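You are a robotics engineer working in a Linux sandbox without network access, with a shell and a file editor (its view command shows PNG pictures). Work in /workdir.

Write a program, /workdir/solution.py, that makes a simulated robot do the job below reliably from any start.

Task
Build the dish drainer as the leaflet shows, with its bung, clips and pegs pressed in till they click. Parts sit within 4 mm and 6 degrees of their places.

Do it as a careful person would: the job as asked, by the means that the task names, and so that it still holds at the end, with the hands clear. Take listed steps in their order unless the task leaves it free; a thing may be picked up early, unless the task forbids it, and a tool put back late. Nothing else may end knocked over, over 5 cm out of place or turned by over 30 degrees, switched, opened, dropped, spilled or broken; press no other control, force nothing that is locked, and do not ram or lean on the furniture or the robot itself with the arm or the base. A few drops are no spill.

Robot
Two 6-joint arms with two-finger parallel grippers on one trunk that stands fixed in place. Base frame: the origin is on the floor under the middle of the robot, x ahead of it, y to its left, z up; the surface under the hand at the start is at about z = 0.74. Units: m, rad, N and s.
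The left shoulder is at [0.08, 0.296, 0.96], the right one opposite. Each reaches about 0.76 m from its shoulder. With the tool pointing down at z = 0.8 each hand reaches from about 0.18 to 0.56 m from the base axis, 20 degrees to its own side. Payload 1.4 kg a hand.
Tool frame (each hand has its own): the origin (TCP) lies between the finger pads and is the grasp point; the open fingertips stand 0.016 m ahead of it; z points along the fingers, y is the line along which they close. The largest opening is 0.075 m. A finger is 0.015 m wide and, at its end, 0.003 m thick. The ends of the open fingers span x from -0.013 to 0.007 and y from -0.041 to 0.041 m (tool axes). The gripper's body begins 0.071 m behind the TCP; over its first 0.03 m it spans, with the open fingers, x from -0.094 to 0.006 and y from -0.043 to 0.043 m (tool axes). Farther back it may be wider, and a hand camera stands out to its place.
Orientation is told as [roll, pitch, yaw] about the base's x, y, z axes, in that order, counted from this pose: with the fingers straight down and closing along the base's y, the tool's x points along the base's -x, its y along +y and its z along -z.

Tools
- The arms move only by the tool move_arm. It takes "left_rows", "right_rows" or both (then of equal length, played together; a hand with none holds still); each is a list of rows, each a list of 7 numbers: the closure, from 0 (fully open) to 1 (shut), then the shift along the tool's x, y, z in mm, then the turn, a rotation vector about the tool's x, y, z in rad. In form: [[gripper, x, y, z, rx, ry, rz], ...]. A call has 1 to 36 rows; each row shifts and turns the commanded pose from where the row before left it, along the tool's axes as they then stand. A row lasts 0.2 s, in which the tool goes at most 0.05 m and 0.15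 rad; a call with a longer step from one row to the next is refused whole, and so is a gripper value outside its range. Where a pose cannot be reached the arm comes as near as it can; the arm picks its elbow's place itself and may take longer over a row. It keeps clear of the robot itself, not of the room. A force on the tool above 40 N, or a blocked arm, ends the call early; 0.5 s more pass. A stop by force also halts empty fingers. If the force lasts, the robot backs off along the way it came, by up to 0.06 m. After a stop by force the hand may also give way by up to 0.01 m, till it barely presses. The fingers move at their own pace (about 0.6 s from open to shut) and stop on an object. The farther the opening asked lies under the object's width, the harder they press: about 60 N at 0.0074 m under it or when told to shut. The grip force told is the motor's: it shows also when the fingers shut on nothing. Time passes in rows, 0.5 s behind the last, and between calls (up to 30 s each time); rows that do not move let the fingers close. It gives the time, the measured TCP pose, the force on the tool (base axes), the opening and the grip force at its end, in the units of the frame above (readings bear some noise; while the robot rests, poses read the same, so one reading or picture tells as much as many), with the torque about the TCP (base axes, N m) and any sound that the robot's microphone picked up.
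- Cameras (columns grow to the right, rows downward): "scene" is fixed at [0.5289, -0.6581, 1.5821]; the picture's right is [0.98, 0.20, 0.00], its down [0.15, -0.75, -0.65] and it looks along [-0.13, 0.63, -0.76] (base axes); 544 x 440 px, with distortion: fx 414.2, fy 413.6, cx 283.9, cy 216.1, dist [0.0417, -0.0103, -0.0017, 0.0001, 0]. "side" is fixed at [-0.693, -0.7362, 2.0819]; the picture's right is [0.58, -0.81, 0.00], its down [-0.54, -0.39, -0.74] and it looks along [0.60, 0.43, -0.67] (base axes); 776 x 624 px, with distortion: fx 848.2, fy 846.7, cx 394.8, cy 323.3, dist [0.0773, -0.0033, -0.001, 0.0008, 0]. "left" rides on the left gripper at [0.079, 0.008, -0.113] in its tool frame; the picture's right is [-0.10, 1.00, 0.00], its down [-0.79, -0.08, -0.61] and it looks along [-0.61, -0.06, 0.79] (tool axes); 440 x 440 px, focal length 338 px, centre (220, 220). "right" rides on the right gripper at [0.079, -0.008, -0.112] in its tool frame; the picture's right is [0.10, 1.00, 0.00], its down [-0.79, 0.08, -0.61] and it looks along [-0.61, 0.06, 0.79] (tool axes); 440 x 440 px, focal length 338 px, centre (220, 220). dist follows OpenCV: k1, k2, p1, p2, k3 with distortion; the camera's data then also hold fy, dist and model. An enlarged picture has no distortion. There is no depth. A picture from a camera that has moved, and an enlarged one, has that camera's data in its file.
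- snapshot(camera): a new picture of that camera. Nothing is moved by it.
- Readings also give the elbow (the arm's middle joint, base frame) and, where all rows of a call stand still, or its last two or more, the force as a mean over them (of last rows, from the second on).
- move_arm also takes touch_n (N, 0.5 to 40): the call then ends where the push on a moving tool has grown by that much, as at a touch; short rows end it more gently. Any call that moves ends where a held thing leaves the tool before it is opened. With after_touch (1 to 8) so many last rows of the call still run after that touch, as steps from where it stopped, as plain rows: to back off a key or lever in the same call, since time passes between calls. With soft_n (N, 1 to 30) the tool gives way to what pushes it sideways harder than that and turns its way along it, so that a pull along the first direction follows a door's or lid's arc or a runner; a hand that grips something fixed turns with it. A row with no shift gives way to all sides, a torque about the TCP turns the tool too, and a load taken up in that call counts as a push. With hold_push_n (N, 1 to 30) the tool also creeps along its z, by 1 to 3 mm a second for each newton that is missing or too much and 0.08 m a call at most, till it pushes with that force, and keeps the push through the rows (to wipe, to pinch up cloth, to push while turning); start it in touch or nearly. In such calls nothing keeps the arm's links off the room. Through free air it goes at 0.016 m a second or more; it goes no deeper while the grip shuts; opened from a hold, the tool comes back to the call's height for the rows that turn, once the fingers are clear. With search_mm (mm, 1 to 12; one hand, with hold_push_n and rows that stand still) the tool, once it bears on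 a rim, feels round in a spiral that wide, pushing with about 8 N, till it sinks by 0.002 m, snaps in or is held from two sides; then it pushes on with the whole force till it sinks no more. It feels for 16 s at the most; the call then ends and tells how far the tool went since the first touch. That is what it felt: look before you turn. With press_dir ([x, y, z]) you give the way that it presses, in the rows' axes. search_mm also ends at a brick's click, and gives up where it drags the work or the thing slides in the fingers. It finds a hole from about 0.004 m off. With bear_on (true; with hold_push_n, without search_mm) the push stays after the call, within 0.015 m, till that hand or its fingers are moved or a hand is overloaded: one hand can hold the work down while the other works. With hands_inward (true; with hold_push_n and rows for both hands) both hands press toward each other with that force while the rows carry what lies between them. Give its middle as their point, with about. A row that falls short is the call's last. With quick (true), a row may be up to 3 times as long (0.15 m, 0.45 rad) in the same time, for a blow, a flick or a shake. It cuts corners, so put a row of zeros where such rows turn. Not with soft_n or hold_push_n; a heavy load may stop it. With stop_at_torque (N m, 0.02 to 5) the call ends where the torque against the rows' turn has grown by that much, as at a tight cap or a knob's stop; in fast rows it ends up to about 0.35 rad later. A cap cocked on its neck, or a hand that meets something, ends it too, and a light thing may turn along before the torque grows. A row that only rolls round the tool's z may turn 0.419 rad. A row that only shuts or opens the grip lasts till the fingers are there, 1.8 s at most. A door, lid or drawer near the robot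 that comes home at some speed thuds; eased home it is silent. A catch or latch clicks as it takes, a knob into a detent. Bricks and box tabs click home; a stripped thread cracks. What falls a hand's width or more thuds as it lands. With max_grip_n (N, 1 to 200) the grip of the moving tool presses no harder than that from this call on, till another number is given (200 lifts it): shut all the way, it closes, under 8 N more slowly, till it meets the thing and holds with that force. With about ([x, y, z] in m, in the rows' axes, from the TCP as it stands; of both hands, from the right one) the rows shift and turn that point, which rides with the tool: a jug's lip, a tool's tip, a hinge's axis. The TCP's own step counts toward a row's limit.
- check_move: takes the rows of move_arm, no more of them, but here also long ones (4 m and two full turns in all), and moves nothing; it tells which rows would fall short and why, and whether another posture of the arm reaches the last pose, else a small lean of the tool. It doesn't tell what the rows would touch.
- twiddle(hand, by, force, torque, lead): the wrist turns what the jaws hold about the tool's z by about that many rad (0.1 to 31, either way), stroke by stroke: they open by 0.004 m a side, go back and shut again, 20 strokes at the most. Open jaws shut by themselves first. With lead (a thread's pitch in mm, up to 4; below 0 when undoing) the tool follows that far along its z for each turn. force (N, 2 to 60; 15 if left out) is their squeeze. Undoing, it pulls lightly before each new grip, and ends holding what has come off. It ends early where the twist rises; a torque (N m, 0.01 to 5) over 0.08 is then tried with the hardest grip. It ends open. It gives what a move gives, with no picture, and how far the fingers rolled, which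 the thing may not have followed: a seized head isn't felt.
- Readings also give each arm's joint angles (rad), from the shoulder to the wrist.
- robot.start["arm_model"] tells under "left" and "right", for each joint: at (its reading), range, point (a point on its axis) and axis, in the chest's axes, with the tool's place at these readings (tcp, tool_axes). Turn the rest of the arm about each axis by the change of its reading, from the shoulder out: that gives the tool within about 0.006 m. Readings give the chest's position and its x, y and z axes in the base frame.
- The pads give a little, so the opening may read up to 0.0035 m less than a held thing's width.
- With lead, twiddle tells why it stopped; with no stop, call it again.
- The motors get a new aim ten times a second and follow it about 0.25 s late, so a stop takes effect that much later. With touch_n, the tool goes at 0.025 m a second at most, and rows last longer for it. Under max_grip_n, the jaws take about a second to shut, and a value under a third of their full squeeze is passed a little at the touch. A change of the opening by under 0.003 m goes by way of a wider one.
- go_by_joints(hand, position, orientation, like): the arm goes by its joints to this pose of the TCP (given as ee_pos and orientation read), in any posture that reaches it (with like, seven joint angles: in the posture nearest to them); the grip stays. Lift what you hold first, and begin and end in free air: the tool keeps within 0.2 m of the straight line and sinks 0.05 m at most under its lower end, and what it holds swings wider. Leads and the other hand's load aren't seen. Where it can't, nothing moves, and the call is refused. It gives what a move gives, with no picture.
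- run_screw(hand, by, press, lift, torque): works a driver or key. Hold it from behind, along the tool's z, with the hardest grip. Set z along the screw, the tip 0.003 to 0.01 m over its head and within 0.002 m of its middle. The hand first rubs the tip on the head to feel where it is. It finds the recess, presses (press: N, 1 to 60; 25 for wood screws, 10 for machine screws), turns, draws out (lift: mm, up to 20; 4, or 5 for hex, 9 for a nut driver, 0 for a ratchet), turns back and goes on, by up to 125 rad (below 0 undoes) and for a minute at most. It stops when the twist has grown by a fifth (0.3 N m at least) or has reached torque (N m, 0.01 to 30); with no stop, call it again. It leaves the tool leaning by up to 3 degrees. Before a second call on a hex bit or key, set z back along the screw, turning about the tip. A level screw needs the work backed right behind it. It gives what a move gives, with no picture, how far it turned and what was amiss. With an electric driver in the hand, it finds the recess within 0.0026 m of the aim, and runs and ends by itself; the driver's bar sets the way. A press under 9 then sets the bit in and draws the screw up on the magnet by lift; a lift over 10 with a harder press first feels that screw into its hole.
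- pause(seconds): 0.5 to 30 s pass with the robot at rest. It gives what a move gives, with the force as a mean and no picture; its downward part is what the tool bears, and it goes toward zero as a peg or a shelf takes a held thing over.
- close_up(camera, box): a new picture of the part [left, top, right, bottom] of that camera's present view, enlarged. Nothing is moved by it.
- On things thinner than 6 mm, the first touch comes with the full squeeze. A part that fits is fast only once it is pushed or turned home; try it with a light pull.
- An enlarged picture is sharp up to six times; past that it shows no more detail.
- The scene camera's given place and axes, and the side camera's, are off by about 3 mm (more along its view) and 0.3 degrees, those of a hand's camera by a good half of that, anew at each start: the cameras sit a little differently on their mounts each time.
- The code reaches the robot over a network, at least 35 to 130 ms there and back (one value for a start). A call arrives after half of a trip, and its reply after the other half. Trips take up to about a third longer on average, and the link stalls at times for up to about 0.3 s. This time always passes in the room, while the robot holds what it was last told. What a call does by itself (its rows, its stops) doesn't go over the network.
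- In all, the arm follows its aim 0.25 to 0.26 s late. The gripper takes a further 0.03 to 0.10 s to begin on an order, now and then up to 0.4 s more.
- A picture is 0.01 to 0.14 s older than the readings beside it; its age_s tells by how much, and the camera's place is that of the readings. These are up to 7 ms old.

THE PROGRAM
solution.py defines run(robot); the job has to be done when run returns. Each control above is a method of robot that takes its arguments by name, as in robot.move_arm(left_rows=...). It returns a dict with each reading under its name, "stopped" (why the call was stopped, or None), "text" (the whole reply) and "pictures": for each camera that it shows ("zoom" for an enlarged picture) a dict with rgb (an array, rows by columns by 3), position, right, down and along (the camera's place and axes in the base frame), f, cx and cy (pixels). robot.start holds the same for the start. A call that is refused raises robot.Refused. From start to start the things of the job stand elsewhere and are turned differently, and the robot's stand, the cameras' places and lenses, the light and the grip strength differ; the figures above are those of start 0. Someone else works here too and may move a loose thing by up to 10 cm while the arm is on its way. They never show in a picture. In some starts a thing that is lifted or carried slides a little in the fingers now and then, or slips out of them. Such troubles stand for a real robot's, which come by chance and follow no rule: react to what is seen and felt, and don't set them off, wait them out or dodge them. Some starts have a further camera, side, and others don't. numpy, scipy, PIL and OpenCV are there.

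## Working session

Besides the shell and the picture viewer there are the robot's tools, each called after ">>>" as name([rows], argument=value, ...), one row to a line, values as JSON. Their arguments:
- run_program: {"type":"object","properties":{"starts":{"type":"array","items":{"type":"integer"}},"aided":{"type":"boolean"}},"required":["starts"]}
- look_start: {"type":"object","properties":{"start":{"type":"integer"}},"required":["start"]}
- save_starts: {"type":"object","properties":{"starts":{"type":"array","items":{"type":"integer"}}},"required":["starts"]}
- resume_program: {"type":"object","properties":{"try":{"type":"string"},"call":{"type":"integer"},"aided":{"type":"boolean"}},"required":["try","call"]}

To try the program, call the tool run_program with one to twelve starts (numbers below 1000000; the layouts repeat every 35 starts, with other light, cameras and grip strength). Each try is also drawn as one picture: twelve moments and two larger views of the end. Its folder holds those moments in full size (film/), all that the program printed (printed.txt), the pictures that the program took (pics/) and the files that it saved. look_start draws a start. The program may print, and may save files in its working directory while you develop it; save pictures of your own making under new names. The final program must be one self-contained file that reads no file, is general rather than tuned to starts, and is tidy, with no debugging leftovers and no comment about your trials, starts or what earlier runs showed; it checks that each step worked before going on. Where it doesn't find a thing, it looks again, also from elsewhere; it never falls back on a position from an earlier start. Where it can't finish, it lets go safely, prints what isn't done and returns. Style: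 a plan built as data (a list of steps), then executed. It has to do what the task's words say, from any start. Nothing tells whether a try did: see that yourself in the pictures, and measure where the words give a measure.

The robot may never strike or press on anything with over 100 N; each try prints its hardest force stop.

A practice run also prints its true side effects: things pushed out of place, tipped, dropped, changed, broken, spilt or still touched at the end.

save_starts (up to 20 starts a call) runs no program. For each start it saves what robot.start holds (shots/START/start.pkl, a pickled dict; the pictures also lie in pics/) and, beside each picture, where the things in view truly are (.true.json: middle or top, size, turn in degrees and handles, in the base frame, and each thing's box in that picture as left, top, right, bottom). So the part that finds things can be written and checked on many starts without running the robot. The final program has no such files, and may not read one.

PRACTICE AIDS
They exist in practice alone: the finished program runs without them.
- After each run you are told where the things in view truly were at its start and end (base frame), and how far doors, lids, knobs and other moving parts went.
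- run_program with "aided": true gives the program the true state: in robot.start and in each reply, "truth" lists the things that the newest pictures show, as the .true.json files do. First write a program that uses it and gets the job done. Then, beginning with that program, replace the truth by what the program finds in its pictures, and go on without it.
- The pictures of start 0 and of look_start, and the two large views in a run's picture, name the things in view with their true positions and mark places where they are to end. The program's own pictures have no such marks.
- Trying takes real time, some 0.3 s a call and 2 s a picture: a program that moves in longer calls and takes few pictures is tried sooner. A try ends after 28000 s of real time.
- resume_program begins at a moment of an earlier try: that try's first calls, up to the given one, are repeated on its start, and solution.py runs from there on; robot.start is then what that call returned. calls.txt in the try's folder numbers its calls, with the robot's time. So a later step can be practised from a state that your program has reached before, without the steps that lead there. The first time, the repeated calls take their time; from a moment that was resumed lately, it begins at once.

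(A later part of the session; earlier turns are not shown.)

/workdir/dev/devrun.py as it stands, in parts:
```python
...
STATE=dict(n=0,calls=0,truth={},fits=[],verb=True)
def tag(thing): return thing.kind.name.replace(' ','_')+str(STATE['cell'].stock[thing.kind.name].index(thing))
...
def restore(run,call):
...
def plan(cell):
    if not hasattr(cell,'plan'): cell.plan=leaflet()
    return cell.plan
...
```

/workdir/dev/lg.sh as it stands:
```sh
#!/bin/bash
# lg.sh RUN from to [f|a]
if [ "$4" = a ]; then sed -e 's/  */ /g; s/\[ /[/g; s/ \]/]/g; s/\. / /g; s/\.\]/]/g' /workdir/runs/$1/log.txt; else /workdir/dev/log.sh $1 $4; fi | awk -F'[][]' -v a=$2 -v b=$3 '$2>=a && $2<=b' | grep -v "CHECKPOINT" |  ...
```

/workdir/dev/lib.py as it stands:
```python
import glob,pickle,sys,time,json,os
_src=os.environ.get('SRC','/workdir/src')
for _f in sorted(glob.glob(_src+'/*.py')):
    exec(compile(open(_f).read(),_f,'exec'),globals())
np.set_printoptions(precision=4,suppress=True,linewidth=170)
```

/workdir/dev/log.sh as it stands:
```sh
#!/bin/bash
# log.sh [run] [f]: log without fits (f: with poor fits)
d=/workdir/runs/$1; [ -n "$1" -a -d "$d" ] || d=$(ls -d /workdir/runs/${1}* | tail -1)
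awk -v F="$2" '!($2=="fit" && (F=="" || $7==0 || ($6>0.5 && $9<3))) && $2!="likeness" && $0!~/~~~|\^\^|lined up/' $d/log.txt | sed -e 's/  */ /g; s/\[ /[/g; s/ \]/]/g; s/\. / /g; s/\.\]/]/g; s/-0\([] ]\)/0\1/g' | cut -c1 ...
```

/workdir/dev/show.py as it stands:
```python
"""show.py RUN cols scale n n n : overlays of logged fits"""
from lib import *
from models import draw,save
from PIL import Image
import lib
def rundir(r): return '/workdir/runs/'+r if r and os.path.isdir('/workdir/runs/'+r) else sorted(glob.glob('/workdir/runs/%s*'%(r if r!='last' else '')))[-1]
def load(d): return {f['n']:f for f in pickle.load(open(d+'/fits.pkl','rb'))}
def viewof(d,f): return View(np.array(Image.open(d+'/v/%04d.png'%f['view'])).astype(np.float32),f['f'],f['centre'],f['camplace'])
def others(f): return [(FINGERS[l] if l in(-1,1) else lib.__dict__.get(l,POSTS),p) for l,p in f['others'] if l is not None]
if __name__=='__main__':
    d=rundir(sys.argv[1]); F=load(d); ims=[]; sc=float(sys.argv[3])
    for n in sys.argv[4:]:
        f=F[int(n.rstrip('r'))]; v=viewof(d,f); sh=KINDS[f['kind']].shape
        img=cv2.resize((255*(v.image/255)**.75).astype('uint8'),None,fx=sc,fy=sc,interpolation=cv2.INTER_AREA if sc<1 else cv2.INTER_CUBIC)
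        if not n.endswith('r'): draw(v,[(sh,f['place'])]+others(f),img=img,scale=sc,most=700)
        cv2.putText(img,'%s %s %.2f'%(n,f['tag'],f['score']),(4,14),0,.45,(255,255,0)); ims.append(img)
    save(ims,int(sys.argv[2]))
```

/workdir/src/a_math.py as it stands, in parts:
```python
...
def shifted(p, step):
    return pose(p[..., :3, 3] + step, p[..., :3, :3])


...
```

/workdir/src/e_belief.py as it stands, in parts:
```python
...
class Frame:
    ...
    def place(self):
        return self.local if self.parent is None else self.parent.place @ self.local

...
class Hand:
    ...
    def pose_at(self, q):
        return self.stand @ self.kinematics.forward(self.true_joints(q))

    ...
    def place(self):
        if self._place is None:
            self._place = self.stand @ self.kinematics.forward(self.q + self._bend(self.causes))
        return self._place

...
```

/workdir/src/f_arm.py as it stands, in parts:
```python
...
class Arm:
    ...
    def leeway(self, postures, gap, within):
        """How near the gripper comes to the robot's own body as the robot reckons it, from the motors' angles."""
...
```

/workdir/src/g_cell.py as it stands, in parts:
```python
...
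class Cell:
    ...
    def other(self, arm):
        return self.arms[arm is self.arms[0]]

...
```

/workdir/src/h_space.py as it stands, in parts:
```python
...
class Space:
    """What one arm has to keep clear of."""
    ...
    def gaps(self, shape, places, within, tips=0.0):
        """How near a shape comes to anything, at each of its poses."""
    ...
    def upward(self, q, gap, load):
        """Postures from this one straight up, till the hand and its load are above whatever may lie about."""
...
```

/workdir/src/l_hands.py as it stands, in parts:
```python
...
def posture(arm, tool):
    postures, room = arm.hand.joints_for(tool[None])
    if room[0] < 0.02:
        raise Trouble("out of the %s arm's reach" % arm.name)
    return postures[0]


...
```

```bash
cd /workdir/dev; python show.py 031_start20 4 0.9 30 31 32 33; for d in ../runs/031_* ../runs/029_*; do echo ${d##*/} $(grep -a "fit.*\(left\|right\) \(tray\|holder\|cradle\)" $d/log.txt | awk -F'[][]' '$2<62' | head -14 | awk '{printf "%s%s/%s ",substr($4,1,1),$6,$9}' | sed 's/0\././g'); done
```

```text
031_start10 l.75/4.1 l.80/.7 l.71/2.0 l.63/2.1 l.66/.7 r.74/2.7 r.72/1.8 r.72/.9 r.63/1.1 r.70/1.5
031_start11 l.64/3.4 l.73/1.4 l.73/1.4 l.53/1.8 l.71/1.3 r.71/1.5 r.76/1.4 r.69/1.3 r.71/2.1 r.73/.9
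031_start12 l.67/1.3 l.75/.9 l.76/1.1 l.62/1.8 l.66/1.3 r.79/2.2 r.79/1.2 r.78/2.0 r.55/3.4 r.82/1.3
031_start13 l.78/1.8 l.74/1.2 l.77/.7 l.65/1.8 l.73/.9 r.81/2.0 r.80/.9 r.76/1.5 r.58/3.6 r.80/1.1
031_start14 l.26/3.6 l.31/4.2 l.18/2.3 l.22/2.9 l.34/3.0 l.33/3.7 l.23/1.8 l.13/1.9
031_start15 l.77/1.0 l.80/1.2 l.81/.5 l.66/1.3 l.72/1.4 r.75/1.1 r.72/.5 r.71/1.5 r.51/3.7 r.75/1.6
031_start16 l.82/1.7 l.78/.7 l.80/1.1 l.60/2.0 l.82/.8 r.74/1.3 r.70/.6 r.69/1.1 r.61/1.7 r.68/1.0
031_start19 l.81/2.9 l.83/1.8 l.76/1.8 l.60/1.5 l.76/1.7 r.72/.7 r.77/1.4 r.69/.7 r.47/1.7 r.72/1.7
031_start20 l.70/3.7 l.50/3.7 l.41/2.4 l.42/3.1 l.36/2.9 l.33/4.2 l.36/3.3 l.29/3.7 l.45/3.4 l.55/3.7 r.74/4.7 r.80/1.1 r.76/.9 r.57/2.0
031_start21 l.77/2.9 l.85/.9 l.77/1.3 l.63/1.3 l.77/1.3 r.81/.7 r.78/.7 r.82/1.0 r.50/3.6 r.71/1.0
031_start7 l.75/2.6 l.79/1.2 l.77/1.0 l.58/3.9 l.75/1.0 r.77/2.2 r.77/.8 r.75/1.0 r.68/2.2 r.74/.9
031_start9 l.73/1.4 l.74/1.1 l.78/1.8 l.61/1.8 l.75/1.0 r.76/3.1 r.79/1.9 r.79/1.6 r.65/2.2 r.82/1.5
029_start1 l.85/1.0 l.76/1.1 l.84/1.2 l.58/1.6 l.85/.7 r.82/2.2 r.89/1.1 r.84/1.4 r.67/1.6 r.81/1.1
029_start17 l.75/.8 l.73/.9 l.70/1.0 l.67/1.8 l.70/.9 r.77/2.2 r.76/.9 r.73/1.4 r.63/2.1 r.71/1.5
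029_start23 l.81/.8 l.80/1.0 l.85/1.5 l.66/1.2 l.81/.7 r.78/1.3 r.85/1.0 r.74/.7 r.55/2.7 r.73/.9
029_start3 l.66/3.7 l.73/.5 l.72/1.3 l.45/1.2 l.68/1.1 r.75/.7 r.75/.4 r.78/1.0 r.63/1.2 r.78/1.1
029_start4 l.80/4.2 l.75/2.3 l.75/1.2 l.61/2.5 l.80/1.3 r.81/1.5 r.83/1.0 r.79/1.2 r.65/1.2 r.82/1.1
029_start5 l.77/.7 l.76/.8 l.83/1.2 l.54/1.8 l.80/1.5 r.79/.8 r.84/1.3 r.83/.8 r.66/2.2 r.82/1.8
029_start6 l.71/1.1 l.74/.8 l.75/.9 l.52/2.2 l.73/1.5 r.81/1.4 r.81/.7 r.79/1.5 r.51/5.2 r.64/2.4 r.81/1.2
029_start8 l.69/1.4 l.72/.8 l.67/1.4 l.64/2.3 l.67/1.4 r.70/2.9 r.68/1.4 r.64/1.3 r.58/2.4 r.68/.7
```

View /workdir/pics/m.png

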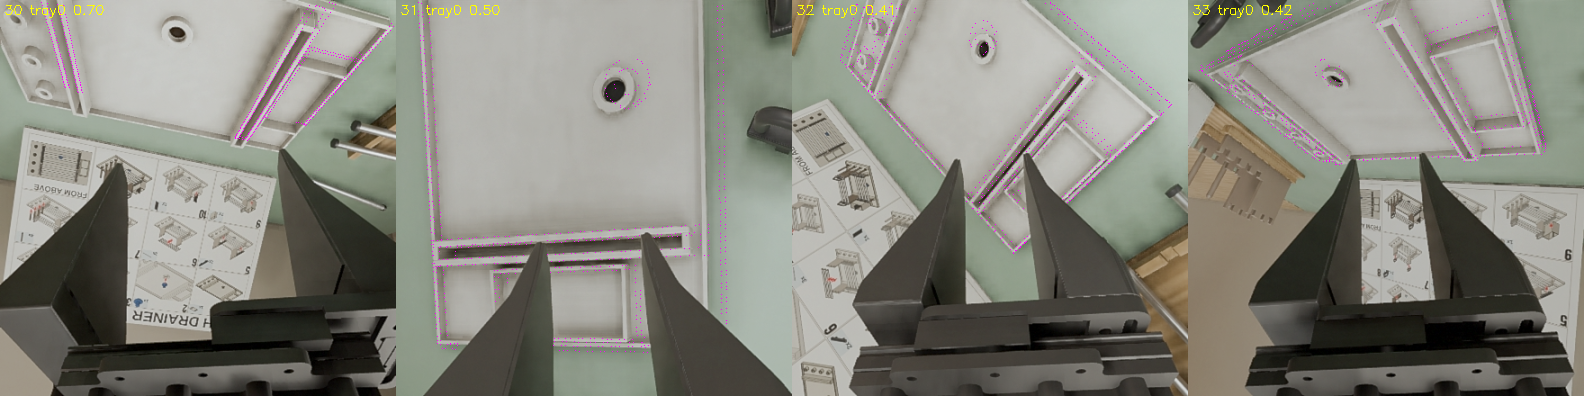

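```bash
cd /workdir; dev/lg.sh 031_start11 405 411 a | cut -c1-130 | head -12; grep -a "rod6\|rod5" runs/031_start11/log.txt | head -8 | cut -c1-120; cd dev; OMP_NUM_THREADS=1 python t_now.py 031_start11 410 0 rough 8
```

```text
[406] fit 460 left tray0 0.68 147 sur 0.2 e0.38 [-0.1 -0.3 -0] [-0 0 -0]
[406] fit 461 left side1 0.00 0 sur 0.0 e0.00 [0 0 0] [0 0 0]
[406] fit 462 left side0 0.00 0 sur 0.0 e0.00 [0 0 0] [0 0 0]
[406] fit 463 left rod0 0.57 457 sur 0.3 e0.30 [0.5 0 -0.1] [-0 -0 0.2]
[407] fit 464 scene tray0 0.71 489 sur 0.4 e0.57 [-0 0 -0] [0 0 0]
[407] fit 465 scene side1 0.73 439 sur 1.3 e0.43 [0 0 0] [-0.1 -0 0]
[407] fit 466 scene side0 0.64 319 sur 0.6 e0.38 [0 0 0] [-0.1 0 0]
[407] fit 467 scene rod0 0.75 343 sur 0.4 e0.73 [0 0.4 -0.1] [-0 0 0]
[407] left True 1.0 -0.2 [-0.4 -0.4 -0.4] [-0.1 -0 0.2]
[407] ===== rod6 left cost 4.2 [0 20 1] lean 44 
[410] fit 468 left rod6 0.69 144 sur 1.8 e0.30 [9.6 -7 -11] [-0.4 -0 -0.1]
[410] TROUBLE the rod has to be taken another way
[11]   fit 22 scene rod5 0.06 387 sur 1.0 e0.00 [-0.8 -0.  -0.2] [-0.1  0.   0.1]
[14]   fit 26 side rod5 0.05 500 sur 1.8 e0.00 [ 0.6 -9.4 -0.4] [ 0.3 -0.  -0.1]
[14]   fit 27 side rod5 0.05 500 sur 1.6 e0.00 [ 0.4 -9.1 -0. ] [ 0.3  0.  -0.1]
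[63]   fit 54 scene rod5 0.38 500 sur 1.9 e0.05 [14.   0.7 -0.9] [-0.  -0.   0.1]
[64]   fit 55 scene rod5 0.42 500 sur 1.2 e0.11 [3.1 9.2 4.5] [-0.5 -0.3  2. ]
[65]   fit 56 scene rod5 0.43 500 sur 3.0 e0.09 [ 2.  2. -3.] [-0.3  0.3  2. ]
[66]   fit 57 scene rod5 0.39 500 sur 2.3 e0.01 [10.9 -5.5 -4. ] [-0.3  0.7  0.2]
[68]   fit 58 scene rod5 0.75 500 sur 0.3 e0.80 [-1.3 -0.1  0. ] [-0.1  0.  -1. ]
rod6 True [692. 511. 740.] 133
rod6 finite 520
[ 0. 80.  5.] w10 sk0 z [ 0.36  0.45 -0.82] x [-0.6 -0.5 -0.6] cost 0.7 room 0.27 [-1, 0, 20, 20, 20, 20] False
[ 0. 80.  5.] w10 sk0 z [ 0.42  0.38 -0.82] x [-0.6 -0.6 -0.6] cost 0.5 room 0.45 [-1, -1, 20, 20, 20, 20] False
[ 0. 80.  5.] w10 sk0 z [ 0.46  0.52 -0.72] x [-0.6 -0.4 -0.7] cost 0.5 room 0.62 [-1, 0, 20, 19, 20, 20] False
[ 0. 80.  5.] w10 sk0 z [ 0.47  0.32 -0.82] x [-0.6 -0.6 -0.6] cost 0.4 room 0.59 [-1, -1, 20, 20, 20, 20] False
[ 0. 80.  5.] w10 sk0 z [ 0.51  0.47 -0.73] x [-0.5 -0.5 -0.7] cost 0.5 room 0.74 [-1, -1, 20, 20, 20, 20] False
[ 0. 80.  5.] w10 sk0 z [ 0.56  0.41 -0.72] x [-0.5 -0.5 -0.7] cost 0.5 room 0.84 [-1, -1, 20, 19, 20, 20] False
[ 0. 99.  5.] w10 sk0 z [ 0.3   0.28 -0.91] x [-0.7 -0.6 -0.4] cost 1.5 room 0.17 [-1, -1, 20, 20, 20, 20] False
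[ 0. 99.  5.] w10 sk0 z [ 0.37  0.21 -0.91] x [-0.6 -0.7 -0.4] cost 0.5 room 0.37 [-1, -1, 20, 20, 20, 20] False
```

```bash
cd /workdir; n=$(grep -a "===== pot" runs/031_start7/log.txt | tail -1 | sed 's/^\[\([0-9]*\)\].*/\1/'); dev/lg.sh 031_start7 $n 900 | cut -c1-230 | grep -v "at grip\|closed gap"
```

```text
[671] left True 1.1 0.7 [0.9 0.5 0.6] [0.6 -0.2 0.3]
[671] ===== pot0 left cost 1.7 [-26 22 73] lean 10 
[681] in hand [-1.4 0 1.3] [0.1 0.1 0] gap 2.4
[687] line up [0.7 3 21.9] [-0.1 -0.2 0]
[689] line up [-0.2 0 20.9] [0 0 0.1]
[691] down [0.3 -0.8 0.3] [-0.1 -0.1 0]
[693] home? True 1.0 0.7 [0.9 -0.2 0.6] [0 -0.1 0]
[697] left True 0.5 0.5 [0.4 -0.2 0.3] [0.1 -0.3 -0.1]
[697] ===== divider0 left cost 7.9 [0 0 94] lean 50 relay
[707] in hand [-0.6 0 0] [0 0.5 0] gap 2.1
[713] line up [1.3 0.8 89.1] [-0.3 -0.1 0.5]
[716] line up [0.2 -0.7 88.1] [-0.3 -0.1 0.2]
[719] down [-1.5 1.5 -1.6] [0.5 0.3 0.2]
[722] home? True 1.8 -0.4 [-1.7 0 -0.5] [0.1 0.3 0.2]
[728] left True 5.1 -0.2 [-2.1 4.6 -0.9] [1.9 9 0.5]
[728] ===== divider0 left cost 3.4 [0 0 94] lean 31 
[738] in hand [-0.6 0.1 0.2] [0.2 -1 -0.2] gap 37.6
[744] line up [-0.2 1.4 88.4] [0.1 -0.2 0.1]
[747] line up [0.2 1.3 87.5] [-0.1 0.1 0]
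[750] line up [-0.5 1.8 88.6] [0.1 -0.1 0.1]
[753] line up [-0.4 -0.7 87.1] [-0.1 0.2 -0.2]
[754] down [6.9 -2.5 81.4] [-0.2 -1.4 -0.2]
[757] in hand [-1.1 0.1 1] [0.3 -0.9 -0.2] gap 37.6
[762] line up [-1.1 -1 89.9] [-5 9.8 -0.2]
[764] rest [-1.6 -1.4 79.8] [-5.2 10 0.2]
[765] drawn [3 9.7 79.9] [-3.8 9.3 1.3]
[766] righted [2.4 2.9 78.2] [0 -0.2 0.7]
[767] down [65.3 1.7 57.1] [0.3 -12.6 0.4]
[771] in hand [3.9 0.1 -0.8] [0 -45.9 -0.3] gap 37.7
[776] line up [-2.2 3.4 87.6] [5.2 10 0.7]
[779] line up [0.2 1.1 89.1] [5.2 9.9 -0.2]
[782] line up [-0.4 0.4 89.2] [5.1 9.8 -0.2]
[784] rest [-2.1 -0.2 77.7] [4.8 10.2 0.1]
[785] drawn [-3.3 -9.1 73.2] [4.5 10.8 -1.6]
[786] righted [-4 -5.4 69] [0.5 1.7 -1.7]
[787] >> ['left hand out of reach, approached as far as the arm can: row 14 (row 14: joint 4 at its end (1 is at the shoulder); short by 0.007 m and 0.0 rad)']
[787] down [-1.3 -1.7 8.9] [0 2.3 -0.2]
[788] >> ['left hand out of reach, approached as far as the arm can: row 2 (row 2: joint 4 at its end (1 is at the shoulder); short by 0.006 m and 0.017 rad)']
[790] in hand [4.4 0 12.7] [0 -46.3 0.1] gap 37.7
[794] >> ['left hand out of reach, approached as far as the arm can: row 1 (row 1: joint 4 at its end (1 is at the shoulder); short by 0.008 m and 0.052 rad)']
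[799] in hand [-50 -1 38.6] [-0.1 -42.4 -0.1] gap 37.7
[799] TROUBLE no way to seat the divider as it is held
[799] GAVE UP go_by_joints was refused: it found no way there; nothing moved
[799] real time 1954 cpu 129
```

```bash
cd /workdir; for s in 031_start10 031_start13 031_start21; do echo "## $s"; n=$(grep -a "===== divider" runs/$s/log.txt | head -1 | sed 's/^\[\([0-9]*\)\].*/\1/'); dev/lg.sh $s $n 9000 | cut -c1-100 | grep -v "at grip\|closed gap\|line up\|lean \[\|missing\|UNDONE\|real time"; done
```

```text
## 031_start10
[704] left True 0.7 0.2 [-0.3 -0.4 0.1] [0.1 -0.1 0.2]
[704] ===== divider0 right cost 5.9 [0 0 94] lean 20 relay
[714] in hand [-0.3 0 -0.9] [0 0.7 0] gap 1.8
[730] down [-2 -0.2 -2.4] [-0.5 0.2 0]
[733] home? True 1.0 -0.8 [-0.7 -0.7 -1] [-0.5 0 0]
[737] left True 1.0 -0.3 [-0.6 -0.9 -0.4] [-0.3 -0.1 -0.1]
[737] ===== divider0 left cost 1.9 [0 0 94] lean 40 
[751] in hand [1.4 0.1 -2.9] [0 -0.7 0] gap 1.9
[767] down [0.1 -4 80.1] [-0.7 -0.4 0.3]
[770] in hand [1.7 -0.1 3.8] [0 2.2 0.1] gap 1.9
[777] rest [0 -1.7 79.7] [-5 -9.9 -0.1]
[778] drawn [-4.4 7.3 79.3] [-4.4 -9.5 0.5]
[779] righted [-19.6 8.6 68.6] [1.1 3.7 0.7]
[780] down [-12.6 1.6 -0.4] [0.2 2.8 0.5]
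[783] home? True 10.4 0.3 [-10.2 0.9 0.2] [0.1 2.1 0.6]
[785] in hand [2.1 -0.1 4] [0 1.7 0.2] gap 1.9
[795] rest [0.4 -2.2 78.4] [-5.1 -9.8 0.1]
[796] drawn [-6.1 8.3 77.6] [-4 -8.8 0.6]
[797] righted [-20.5 9.1 67.6] [1.2 4.6 0.6]
[798] down [-12.8 2.8 -0.9] [0.6 2.6 0.6]
[801] home? True 11.2 -0.9 [-10.5 3.3 -1.3] [1.1 2.2 0.6]
[803] in hand [0.4 -0.2 3.7] [0.1 1.8 0.2] gap 1.9
[810] rest [0.7 -2.7 78.6] [-5.2 -9.8 0.1]
[811] drawn [-5.5 8 77.7] [-3.8 -8.8 0.7]
[812] righted [-21.8 8.2 65.6] [1.6 4.6 0.6]
[813] down [-12.9 2.3 -1.2] [0.6 3.1 0.7]
[816] home? True 12.6 -0.4 [-11.8 3.6 -0.7] [1.1 2.6 0.8]
[818] in hand [1.5 -0.2 4.3] [0.1 1.8 0.3] gap 1.9
[818] TROUBLE the divider does not go in
[830] down [-2.2 0.9 -1.5] [0.3 0.4 0.2]
[833] home? True 1.3 -0.3 [-1.2 -0.2 -0.3] [0 0.3 0.2]
[837] left True 2.7 -0.7 [-1.8 -1.8 -1.2] [-1.4 8.4 0.6]
[838] ===== divider0 left cost 3.5 [0 0 94] lean 31 
[847] in hand [-0.5 0 0.5] [0.5 -0.5 -0.5] gap 37.8
[859] down [-0.6 -0.4 0] [0.1 0 0]
[862] home? True 3.2 0.7 [-3 -0.6 0.6] [0 1.6 0.2]
[866] left True 0.4 0.4 [0 -0.4 0.4] [-0.1 0.4 0.4]
## 031_start13
[794] left True 0.6 0.1 [0.3 -0.4 -0.1] [-0.1 -0.3 -0.1]
[794] ===== divider0 right cost 4.6 [0 0 94] lean 30 relay
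[803] in hand [-1.1 0 1.1] [0.1 0.2 0] gap 2.2
[822] down [-2.4 -1.7 -1.4] [-0.3 0.4 -0.3]
[825] home? True 2.5 -1.4 [-2.4 -0.5 -1.4] [0 0.3 -0.2]
[829] left True 6.2 4.3 [-0.2 -5.4 1.5] [-7.9 4.3 -7.5]
[829] ===== divider0 left cost 1.3 [0 0 94] lean 38 
[839] in hand [1.2 -0.2 -1.6] [-0.2 -2.1 0.1] gap 2.0
[854] down [-0.5 -1.3 2.5] [0.1 0.2 0.2]
[857] home? True 3.0 3.8 [2.2 -1.8 3.8] [0.1 -0.2 0.4]
[859] in hand [3.4 -0.4 -2.2] [0 -3.8 0.6] gap 2.0
[872] rest [0.7 -3.3 80] [-5.4 -10 -0.2]
[873] drawn [-11.7 6.4 75.9] [-4.1 -8.1 0.1]
[874] righted [-21 6.2 68.8] [1.2 4.1 0.4]
[875] down [-11.9 1.9 0.1] [0.5 2.3 0.3]
[878] home? True 11.2 -1.6 [-11 -0.2 -1.6] [0 2.1 0.5]
[880] in hand [7 -0.3 -7.2] [0 -6.4 0.6] gap 1.7
[890] rest [0.9 0.4 80.8] [5 -10 0.1]
[891] drawn [-13.4 -16.3 79.9] [3 -8.3 -1.4]
[892] righted [-14.8 -16.7 77.9] [-2.4 2.1 -0.9]
[893] down [-9.8 -25.8 67.5] [-8.9 1.9 2]
[897] in hand [10.2 -0.6 -5.1] [-2.7 -2.8 -0.9] gap 2.1
[913] rest [5.7 -3.8 93] [-5.7 -11.4 0.3]
[914] drawn [3.7 1.2 92.2] [-4.9 -11.4 0.2]
[915] righted [4.9 6.2 88.8] [0.5 -1.5 0.6]
[916] down [18.4 -53.4 58.3] [-9 -4.8 -1.1]
[920] in hand [16.8 -1.5 -4.6] [-2.9 -33.5 -1] gap 2.1
[920] TROUBLE the divider does not go in
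[932] down [-2 -0.1 2.2] [-0.4 0.5 -0.4]
[935] home? True 1.6 4.3 [0.7 1.2 3.8] [1.5 -0.3 -0.9]
[937] in hand [8.2 0.2 2.5] [-2.5 -42.8 -1] gap 2.1
[944] rest [-6 6.4 68.5] [6.2 -7.9 0.3]
[945] drawn [-30.6 -2.6 64.4] [5.4 -4.7 -2.6]
[946] righted [-25.3 -1 63.2] [1.2 5 -1.6]
[947] down [-22.3 3.6 1.1] [-0.7 5.1 -1.1]
[950] home? True 21.5 4.2 [-20.9 2.3 3.7] [-1.5 4.6 -1.4]
[952] in hand [7.1 0.2 3.8] [-3 -40.8 -1.4] gap 1.8
[959] rest [-5.5 7 67.9] [6.3 -7.9 0.5]
[960] drawn [-30.1 -3.8 64.1] [5.4 -5 -2.6]
[961] righted [-26.3 0.1 64.3] [1.2 4.9 -1.7]
[962] down [-22.4 3.9 2.3] [-0.6 4.9 -0.9]
[965] home? True 21.3 4.6 [-20.7 3.1 4.3] [-0.9 4.4 -1]
[967] in hand [6.7 0.2 4] [-3.2 -40.5 -1.4] gap 2.0
[974] rest [-6 6.2 69.5] [6.3 -7.9 0.3]
[975] drawn [-29.8 -4.5 65.2] [5.5 -4.9 -2.8]
[976] righted [-26.5 -0.3 63.6] [1.3 4.9 -1.4]
[977] down [-22.6 4.1 2.3] [-0.5 5.2 -0.7]
[980] home? True 22.1 3.7 [-21.5 4.2 3.4] [-0.8 4.9 -0.7]
[982] in hand [7.1 0.1 4.1] [-3.2 -40.3 -1.4] gap 2.1
[984] >> ['stopped in row 11 (left hand): touch']
[1026] ===== divider0 right cost 6.5 [0 0 94] lean 50 relay
[1029] TROUBLE the divider has to be taken another way
[1030] ===== divider0 right cost 6.9 [0 13 68] lean 40 relay
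[1033] TROUBLE the divider has to be taken another way
[1034] ===== divider0 right cost 6.4 [0 13 94] lean 39 relay
[1049] in hand [5.4 0.1 0.1] [-0.6 -20.4 -0.2] gap 0.1
[1049] TROUBLE no way to seat the divider as it is held
[1063] >> ['stopped in row 25 (right hand): touch']
[1098] ===== divider0 left cost 2.1 [0 0 94] lean 60 
[1108] in hand [1 0 0.4] [-0.1 -0.2 0] gap 2.1
[1120] down [-0.1 -1.9 1.3] [-0.1 -0.1 -0.2]
[1123] home? True 3.7 2.6 [-0.3 -3.7 2.3] [-1 0 -0.1]
[1125] in hand [1.2 0.1 -1.7] [0.2 0.7 0.2] gap 2.1
[1138] rest [0.4 4.8 73.4] [5.9 -9.5 0]
[1139] drawn [-12.5 -5.3 71.6] [5 -7.8 -0.9]
[1140] righted [-7.6 -0.2 65.2] [1.1 1.2 -0.7]
[1141] down [-0.9 2.3 -0.3] [0.3 0.2 0.1]
[1144] home? True 0.3 0.3 [0.2 0.2 0.1] [-0.7 0.1 0.1]
[1148] left True 3.0 0.2 [-1.3 -0.3 0.1] [-0.4 -0.2 -4.7]
## 031_start21
[706] left True 0.5 0.3 [0.2 0.3 0.1] [0 -0.2 0.1]
[706] ===== divider0 left cost 9.1 [0 13 94] lean 70 relay
[720] in hand [3.7 -0.1 -0.7] [0 0.4 0] gap 1.8
[735] down [-2.2 0.8 -1.7] [0.4 0.8 0.1]
[738] home? True 2.1 -1.0 [-1.9 -0.4 -1.1] [-0.1 0.7 0.3]
[742] left True 1.6 2.4 [-0.8 1.1 1.2] [-3.7 -0.8 -0.9]
[742] ===== divider0 left cost 2.7 [0 13 94] lean 29 
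[747] TROUBLE the divider has to be taken another way
[748] ===== divider0 left cost 3.2 [0 0 68] lean 34 
[751] TROUBLE the divider has to be taken another way
[752] ===== divider0 left cost 3.7 [0 0 94] lean 47 
[761] in hand [0.2 0 -0.7] [0.7 0.3 -0.6] gap 37.5
[771] down [7.6 -2.5 81.1] [-0.2 -1.7 0.1]
[774] in hand [0.2 0.1 0.3] [1 -1.3 -0.6] gap 37.5
[781] rest [1.4 1.6 79.6] [5.1 -10.2 0.1]
[782] drawn [-11.8 -10.6 69.1] [4 -8 -1.4]
[783] righted [-6.6 -6.5 65.5] [-0.2 1.3 -0.8]
[784] down [-2.4 -1.9 -0.3] [0 0.4 -0.2]
[787] home? True 0.2 1.0 [-0.2 0 1] [0 -0.4 -0.1]
[791] left True 3.5 0.3 [3.4 -0.3 0.3] [0 -1.7 -0.2]
```

```bash
cd /workdir; dev/lg.sh 031_start12 440 480 | cut -c1-120 | grep -v "at grip\|closed gap\|line up"; echo ...; dev/lg.sh 031_start12 728 830 | cut -c1-190 | grep -v "line up"; echo; dev/lg.sh 031_start10 640 690 | cut -c1-120 | grep -v "at grip\|closed gap\|line up"
```

```text
[440] left True 0.8 0.2 [0.3 -0.7 -0.1] [-0.1 0 0]
[440] ===== rod6 left cost 2.6 [0 -40 1] lean 30 
[454] in hand [-1.4 0 -1.7] [0 -0.2 0] gap 8.8
[455] >> ['stopped in row 9 (left hand): the held thing left the tool; the commanded pose is now the measured one']
[455] TROUBLE the left arm was stopped on its way
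...
[729] at grip [0.8 1.8 0.8] [-0.3 0 -0.2] short 0.0
[730] closed gap 45.0 49.8 [0.9 1.7 0.9] [-0.3 0 -0.2]
[732] in hand [-0.4 0 -1.3] [0 -0.2 0.1] gap 45.0
[732] TROUBLE no free way for the right arm
[739] >> ["right hand out of reach, approached as far as the arm can: row 3 (row 3: the arm would meet the robot's body; short by 0.005 m and 0.017 rad)"]
[739] down [-0.1 1.3 -0.3] [0.2 0.1 -0.1]
[741] home? True 1.5 -0.2 [-0.1 1.4 -0.4] [0.2 0.2 0]
[742] >> ["right hand out of reach, approached as far as the arm can: row 1 (row 1: the arm can't take that pose from this posture; short by 0.0 m and 0.052 rad)"]
[743] >> ["right hand out of reach, approached as far as the arm can: row 1 (row 1: the arm would meet the robot's body; short by 0.003 m and 0.017 rad)"]
[744] left True 0.3 0.5 [0 -0.3 0.4] [0.2 0.1 0]
[747] missing []
[747] ===== pot0 left cost 1.7 [-26 22 73] lean 10 
[753] at grip [1 -0.4 0.3] [0.5 0.1 -0.3] short 0.0
[754] closed gap 2.0 50.1 [0.5 -0.3 -0.5] [0.3 0 -0.3]
[756] in hand [-0.7 0.1 0.7] [0.1 0.1 0.1] gap 2.0
[766] down [-0.3 -0.1 -0.3] [0.4 -0.1 0]
[768] home? True 0.7 0.6 [0.2 -0.6 0.4] [0.3 -0.3 0.1]
[772] left True 0.9 0.5 [-0.3 -0.8 0.3] [0 -0.1 0]
[772] ===== divider0 left cost 3.3 [0 13 94] lean 69 
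[779] at grip [3.3 -0.2 -0.8] [0 0.2 0.1] short 0.0
[781] at grip [0.1 0.2 -0.5] [-0.1 0.2 0.1] short 0.0
[782] closed gap 2.1 49.6 [0.3 0.1 -0.4] [-0.1 0.2 0.1]
[784] in hand [-0.1 0 0.3] [0 -0.1 0] gap 2.1
[784] TROUBLE no free way for the left arm
[790] >> ['stopped in row 12 (left hand): touch']
[817] missing []
[817] ===== divider0 left cost 1.3 [0 0 94] lean 30 
[821] TROUBLE the divider is not where it was

[642] down [-1.2 -0.1 5.3] [-0.2 0.1 0]
[643] >> ['heard: snap']
[643] push 8 [-1.6 -1.3 0.2] [-0.4 0.5 -0.2]
[648] left True 0.3 0.9 [-0.3 0.1 0.9] [-0.1 0.1 0]
[648] ===== pot0 right cost 3.2 [0 0 70] lean 50 
[658] in hand [1.8 0 0.2] [0 0.2 0] gap 45.2
[658] TROUBLE no free way for the right arm
[665] down [0 -0.4 1.1] [-0.1 0.1 -0.3]
[667] home? True 1.0 1.6 [0.9 -0.2 1.5] [-0.1 0 -0.1]
[670] left True 1.5 1.1 [0.6 -0.9 0.7] [0.4 -0.4 -0.5]
[671] missing []
[671] ===== pot0 left cost 1.8 [-25 0 70] lean 30 
[682] in hand [1 0 0.3] [-0.1 -0.2 0] gap 45.4
```

```bash
cd /workdir/dev; cat > t_route.py <<'E'
from devrun import *
STATE['log']=sys.stdout
cell=restore(sys.argv[1],int(sys.argv[2])); PL=plan(cell); i=[s.thing is None for s in PL].index(True); step=PL[i]
arm=[a for a in cell.arms if a.held][0]; t=arm.held
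print(arm.name,tag(t),arm.hand.place[:3,3],arm.hand.place[:3,2],(arm.goal/DEG).round(), 'other',(cell.other(arm).goal/DEG).round())
tool=cell.attempt[1]; goal=posture(arm,shifted(tool,Z*(step.depth+.02))); print('goal',tool[:3,3],(goal/DEG).round())
sp=Space(cell,arm); load=(t.shape,t.local)
up,down=sp.upward(arm.goal,arm.gap,load),sp.upward(goal,arm.gap,load)
print(len(up),len(down))
way=np.linspace(up[-1],down[-1],16)
for q in way:
    body=arm.body(q[None],arm.gap); pieces=[(t.shape,body[2][1]@t.local)]+body
    print(arm.hand.pose_at(q)[:3,3].round(2),[int(sp.gaps(s,p,.03)[0]*1e3) for s,p in pieces],int(arm.leeway(q[None],arm.gap,.03)[0]*1e3))
E
export OMP_NUM_THREADS=1; python t_route.py 031_start12 732; python t_route.py 031_start12 784; python t_route.py 031_start10 658
```

```text
right pot0 [ 0.6746 -0.2764  0.842 ] [ 0.6213  0.0144 -0.7834] [ 2. 54. 61. 20. 90.  1.] other [ 80. -32. 112.  77.  90.   0.]
goal [0.404  0.1304 0.8232] [ 60.  49.  64.  38. 123.  53.]
5 5
[ 0.68 -0.28  0.92] [30, 30, 30, 30, 30, -37, 30, 30] 30
[ 0.67 -0.24  0.92] [30, 30, 5, 14, 30, -36, 30, 30] 30
[ 0.66 -0.21  0.92] [0, 8, -7, 18, 30, -36, 30, 30] 30
[ 0.65 -0.17  0.92] [-1, 8, -3, 22, 30, -36, 30, 30] 30
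[ 0.64 -0.14  0.92] [-1, -2, 0, 28, 30, -35, 30, 30] 30
[ 0.62 -0.11  0.92] [-1, 0, 0, 30, 30, -36, 30, 30] 30
[ 0.61 -0.08  0.92] [-1, 11, 13, 30, 30, -37, 30, 30] 30
[ 0.59 -0.05  0.92] [-1, 27, 28, 30, 30, -38, 30, 30] 30
[ 0.57 -0.02  0.92] [-1, 30, 30, 30, 30, -38, 30, 30] 30
[0.55 0.01 0.92] [1, 30, 30, 30, 30, -38, 30, 30] 30
[0.53 0.03 0.92] [-1, 30, 30, 30, 30, -36, 30, 30] 30
[0.5  0.05 0.92] [-1, 30, 16, 30, 30, -35, 30, 30] 30
[0.48 0.08 0.92] [-1, 30, 3, 30, 30, -34, 30, 30] 30
[0.46 0.1  0.92] [-1, 14, 19, 30, 30, -36, 30, 30] 30
[0.43 0.11 0.93] [-1, 7, 30, 30, 30, -38, 30, 30] 30
[0.4  0.13 0.93] [7, 25, 30, 30, 30, -39, 30, 30] 30
left divider0 [ 0.2281 -0.3764  0.9321] [-0.0059 -0.9268 -0.3756] [72. 59. 50.  2. 73. -8.] other [-80. -32. 112.  77.  90.   0.]
goal [0.4098 0.1508 0.8455] [  1.  21. 104.  52.  19. -88.]
1 1
[ 0.23 -0.38  0.95] [30, 30, 30, 30, 30, -40, 30, 30] 29
[ 0.27 -0.35  0.94] [30, 30, 30, 30, 30, -39, 30, 30] 29
[ 0.31 -0.31  0.93] [30, 30, 30, 30, 30, -37, 30, 30] 29
[ 0.34 -0.28  0.93] [30, 30, 30, 30, 30, -36, 30, 30] 29
[ 0.37 -0.24  0.92] [30, 30, 30, 30, 28, -34, 30, 30] 30
[ 0.39 -0.2   0.92] [10, 30, 30, 30, 30, -32, 30, 30] 30
[ 0.41 -0.15  0.92] [7, 26, 26, 30, 30, -33, 30, 30] 30
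[ 0.43 -0.11  0.91] [-1, 7, 5, 30, 30, -34, 30, 30] 30
[ 0.44 -0.07  0.91] [-1, 24, 24, 30, 4, -36, 30, 30] 30
[ 0.44 -0.04  0.92] [-1, 30, 30, 30, 4, -38, 30, 30] 30
[0.44 0.   0.92] [-1, 30, 30, 30, 30, -39, 30, 30] 30
[0.44 0.04 0.92] [-1, 30, 30, 30, 30, -41, 30, 30] 30
[0.43 0.07 0.93] [-1, 24, 24, 30, 30, -40, 30, 30] 30
[0.43 0.1  0.93] [0, 17, 16, 30, 30, -38, 30, 30] 30
[0.42 0.13 0.94] [9, 25, 25, 30, 30, -37, 30, 30] 30
[0.41 0.15 0.95] [16, 30, 30, 30, 30, -35, 30, 30] 30
right pot0 [ 0.3628 -0.3317  0.853 ] [ 0.7309 -0.1885 -0.6559] [ -4. -11. 158. -17.  97.  12.] other [ 55. -32. 112.  77.  90.   0.]
goal [0.5022 0.1305 0.8198] [ 51.  62.  49.  33. 124.  45.]
5 4
[ 0.37 -0.33  0.93] [30, 30, 30, 30, 30, -34, 30, 30] 30
[ 0.39 -0.32  0.94] [30, 30, 30, 30, 30, -33, 30, 30] 30
[ 0.42 -0.3   0.96] [30, 30, 30, 30, 30, -32, 30, 30] 30
[ 0.44 -0.28  0.96] [30, 30, 30, 30, 30, -33, 30, 30] 30
[ 0.46 -0.25  0.97] [30, 30, 30, 30, 30, -34, 30, 30] 30
[ 0.48 -0.22  0.98] [30, 30, 30, 30, 30, -35, 30, 30] 30
[ 0.5  -0.19  0.98] [30, 30, 30, 30, 30, -37, 30, 30] 30
[ 0.52 -0.16  0.98] [12, 30, 30, 30, 30, -39, 30, 30] 30
[ 0.53 -0.12  0.98] [-1, 30, 30, 30, 30, -39, 30, 30] 30
[ 0.54 -0.09  0.97] [0, 30, 30, 30, 30, -40, 30, 30] 30
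[ 0.54 -0.05  0.97] [27, 30, 30, 30, 30, -39, 30, 30] 30
[ 0.54 -0.01  0.96] [19, 30, 30, 30, 30, -39, 30, 30] 30
[0.54 0.03 0.95] [9, 30, 30, 30, 30, -41, 30, 30] 30
[0.53 0.06 0.93] [-1, 30, 12, 30, 30, -39, 30, 30] 30
[0.52 0.1  0.92] [-1, 13, 21, 30, 30, -37, 30, 30] 30
[0.5  0.13 0.91] [7, 13, 30, 30, 30, -38, 30, 30] 30
```

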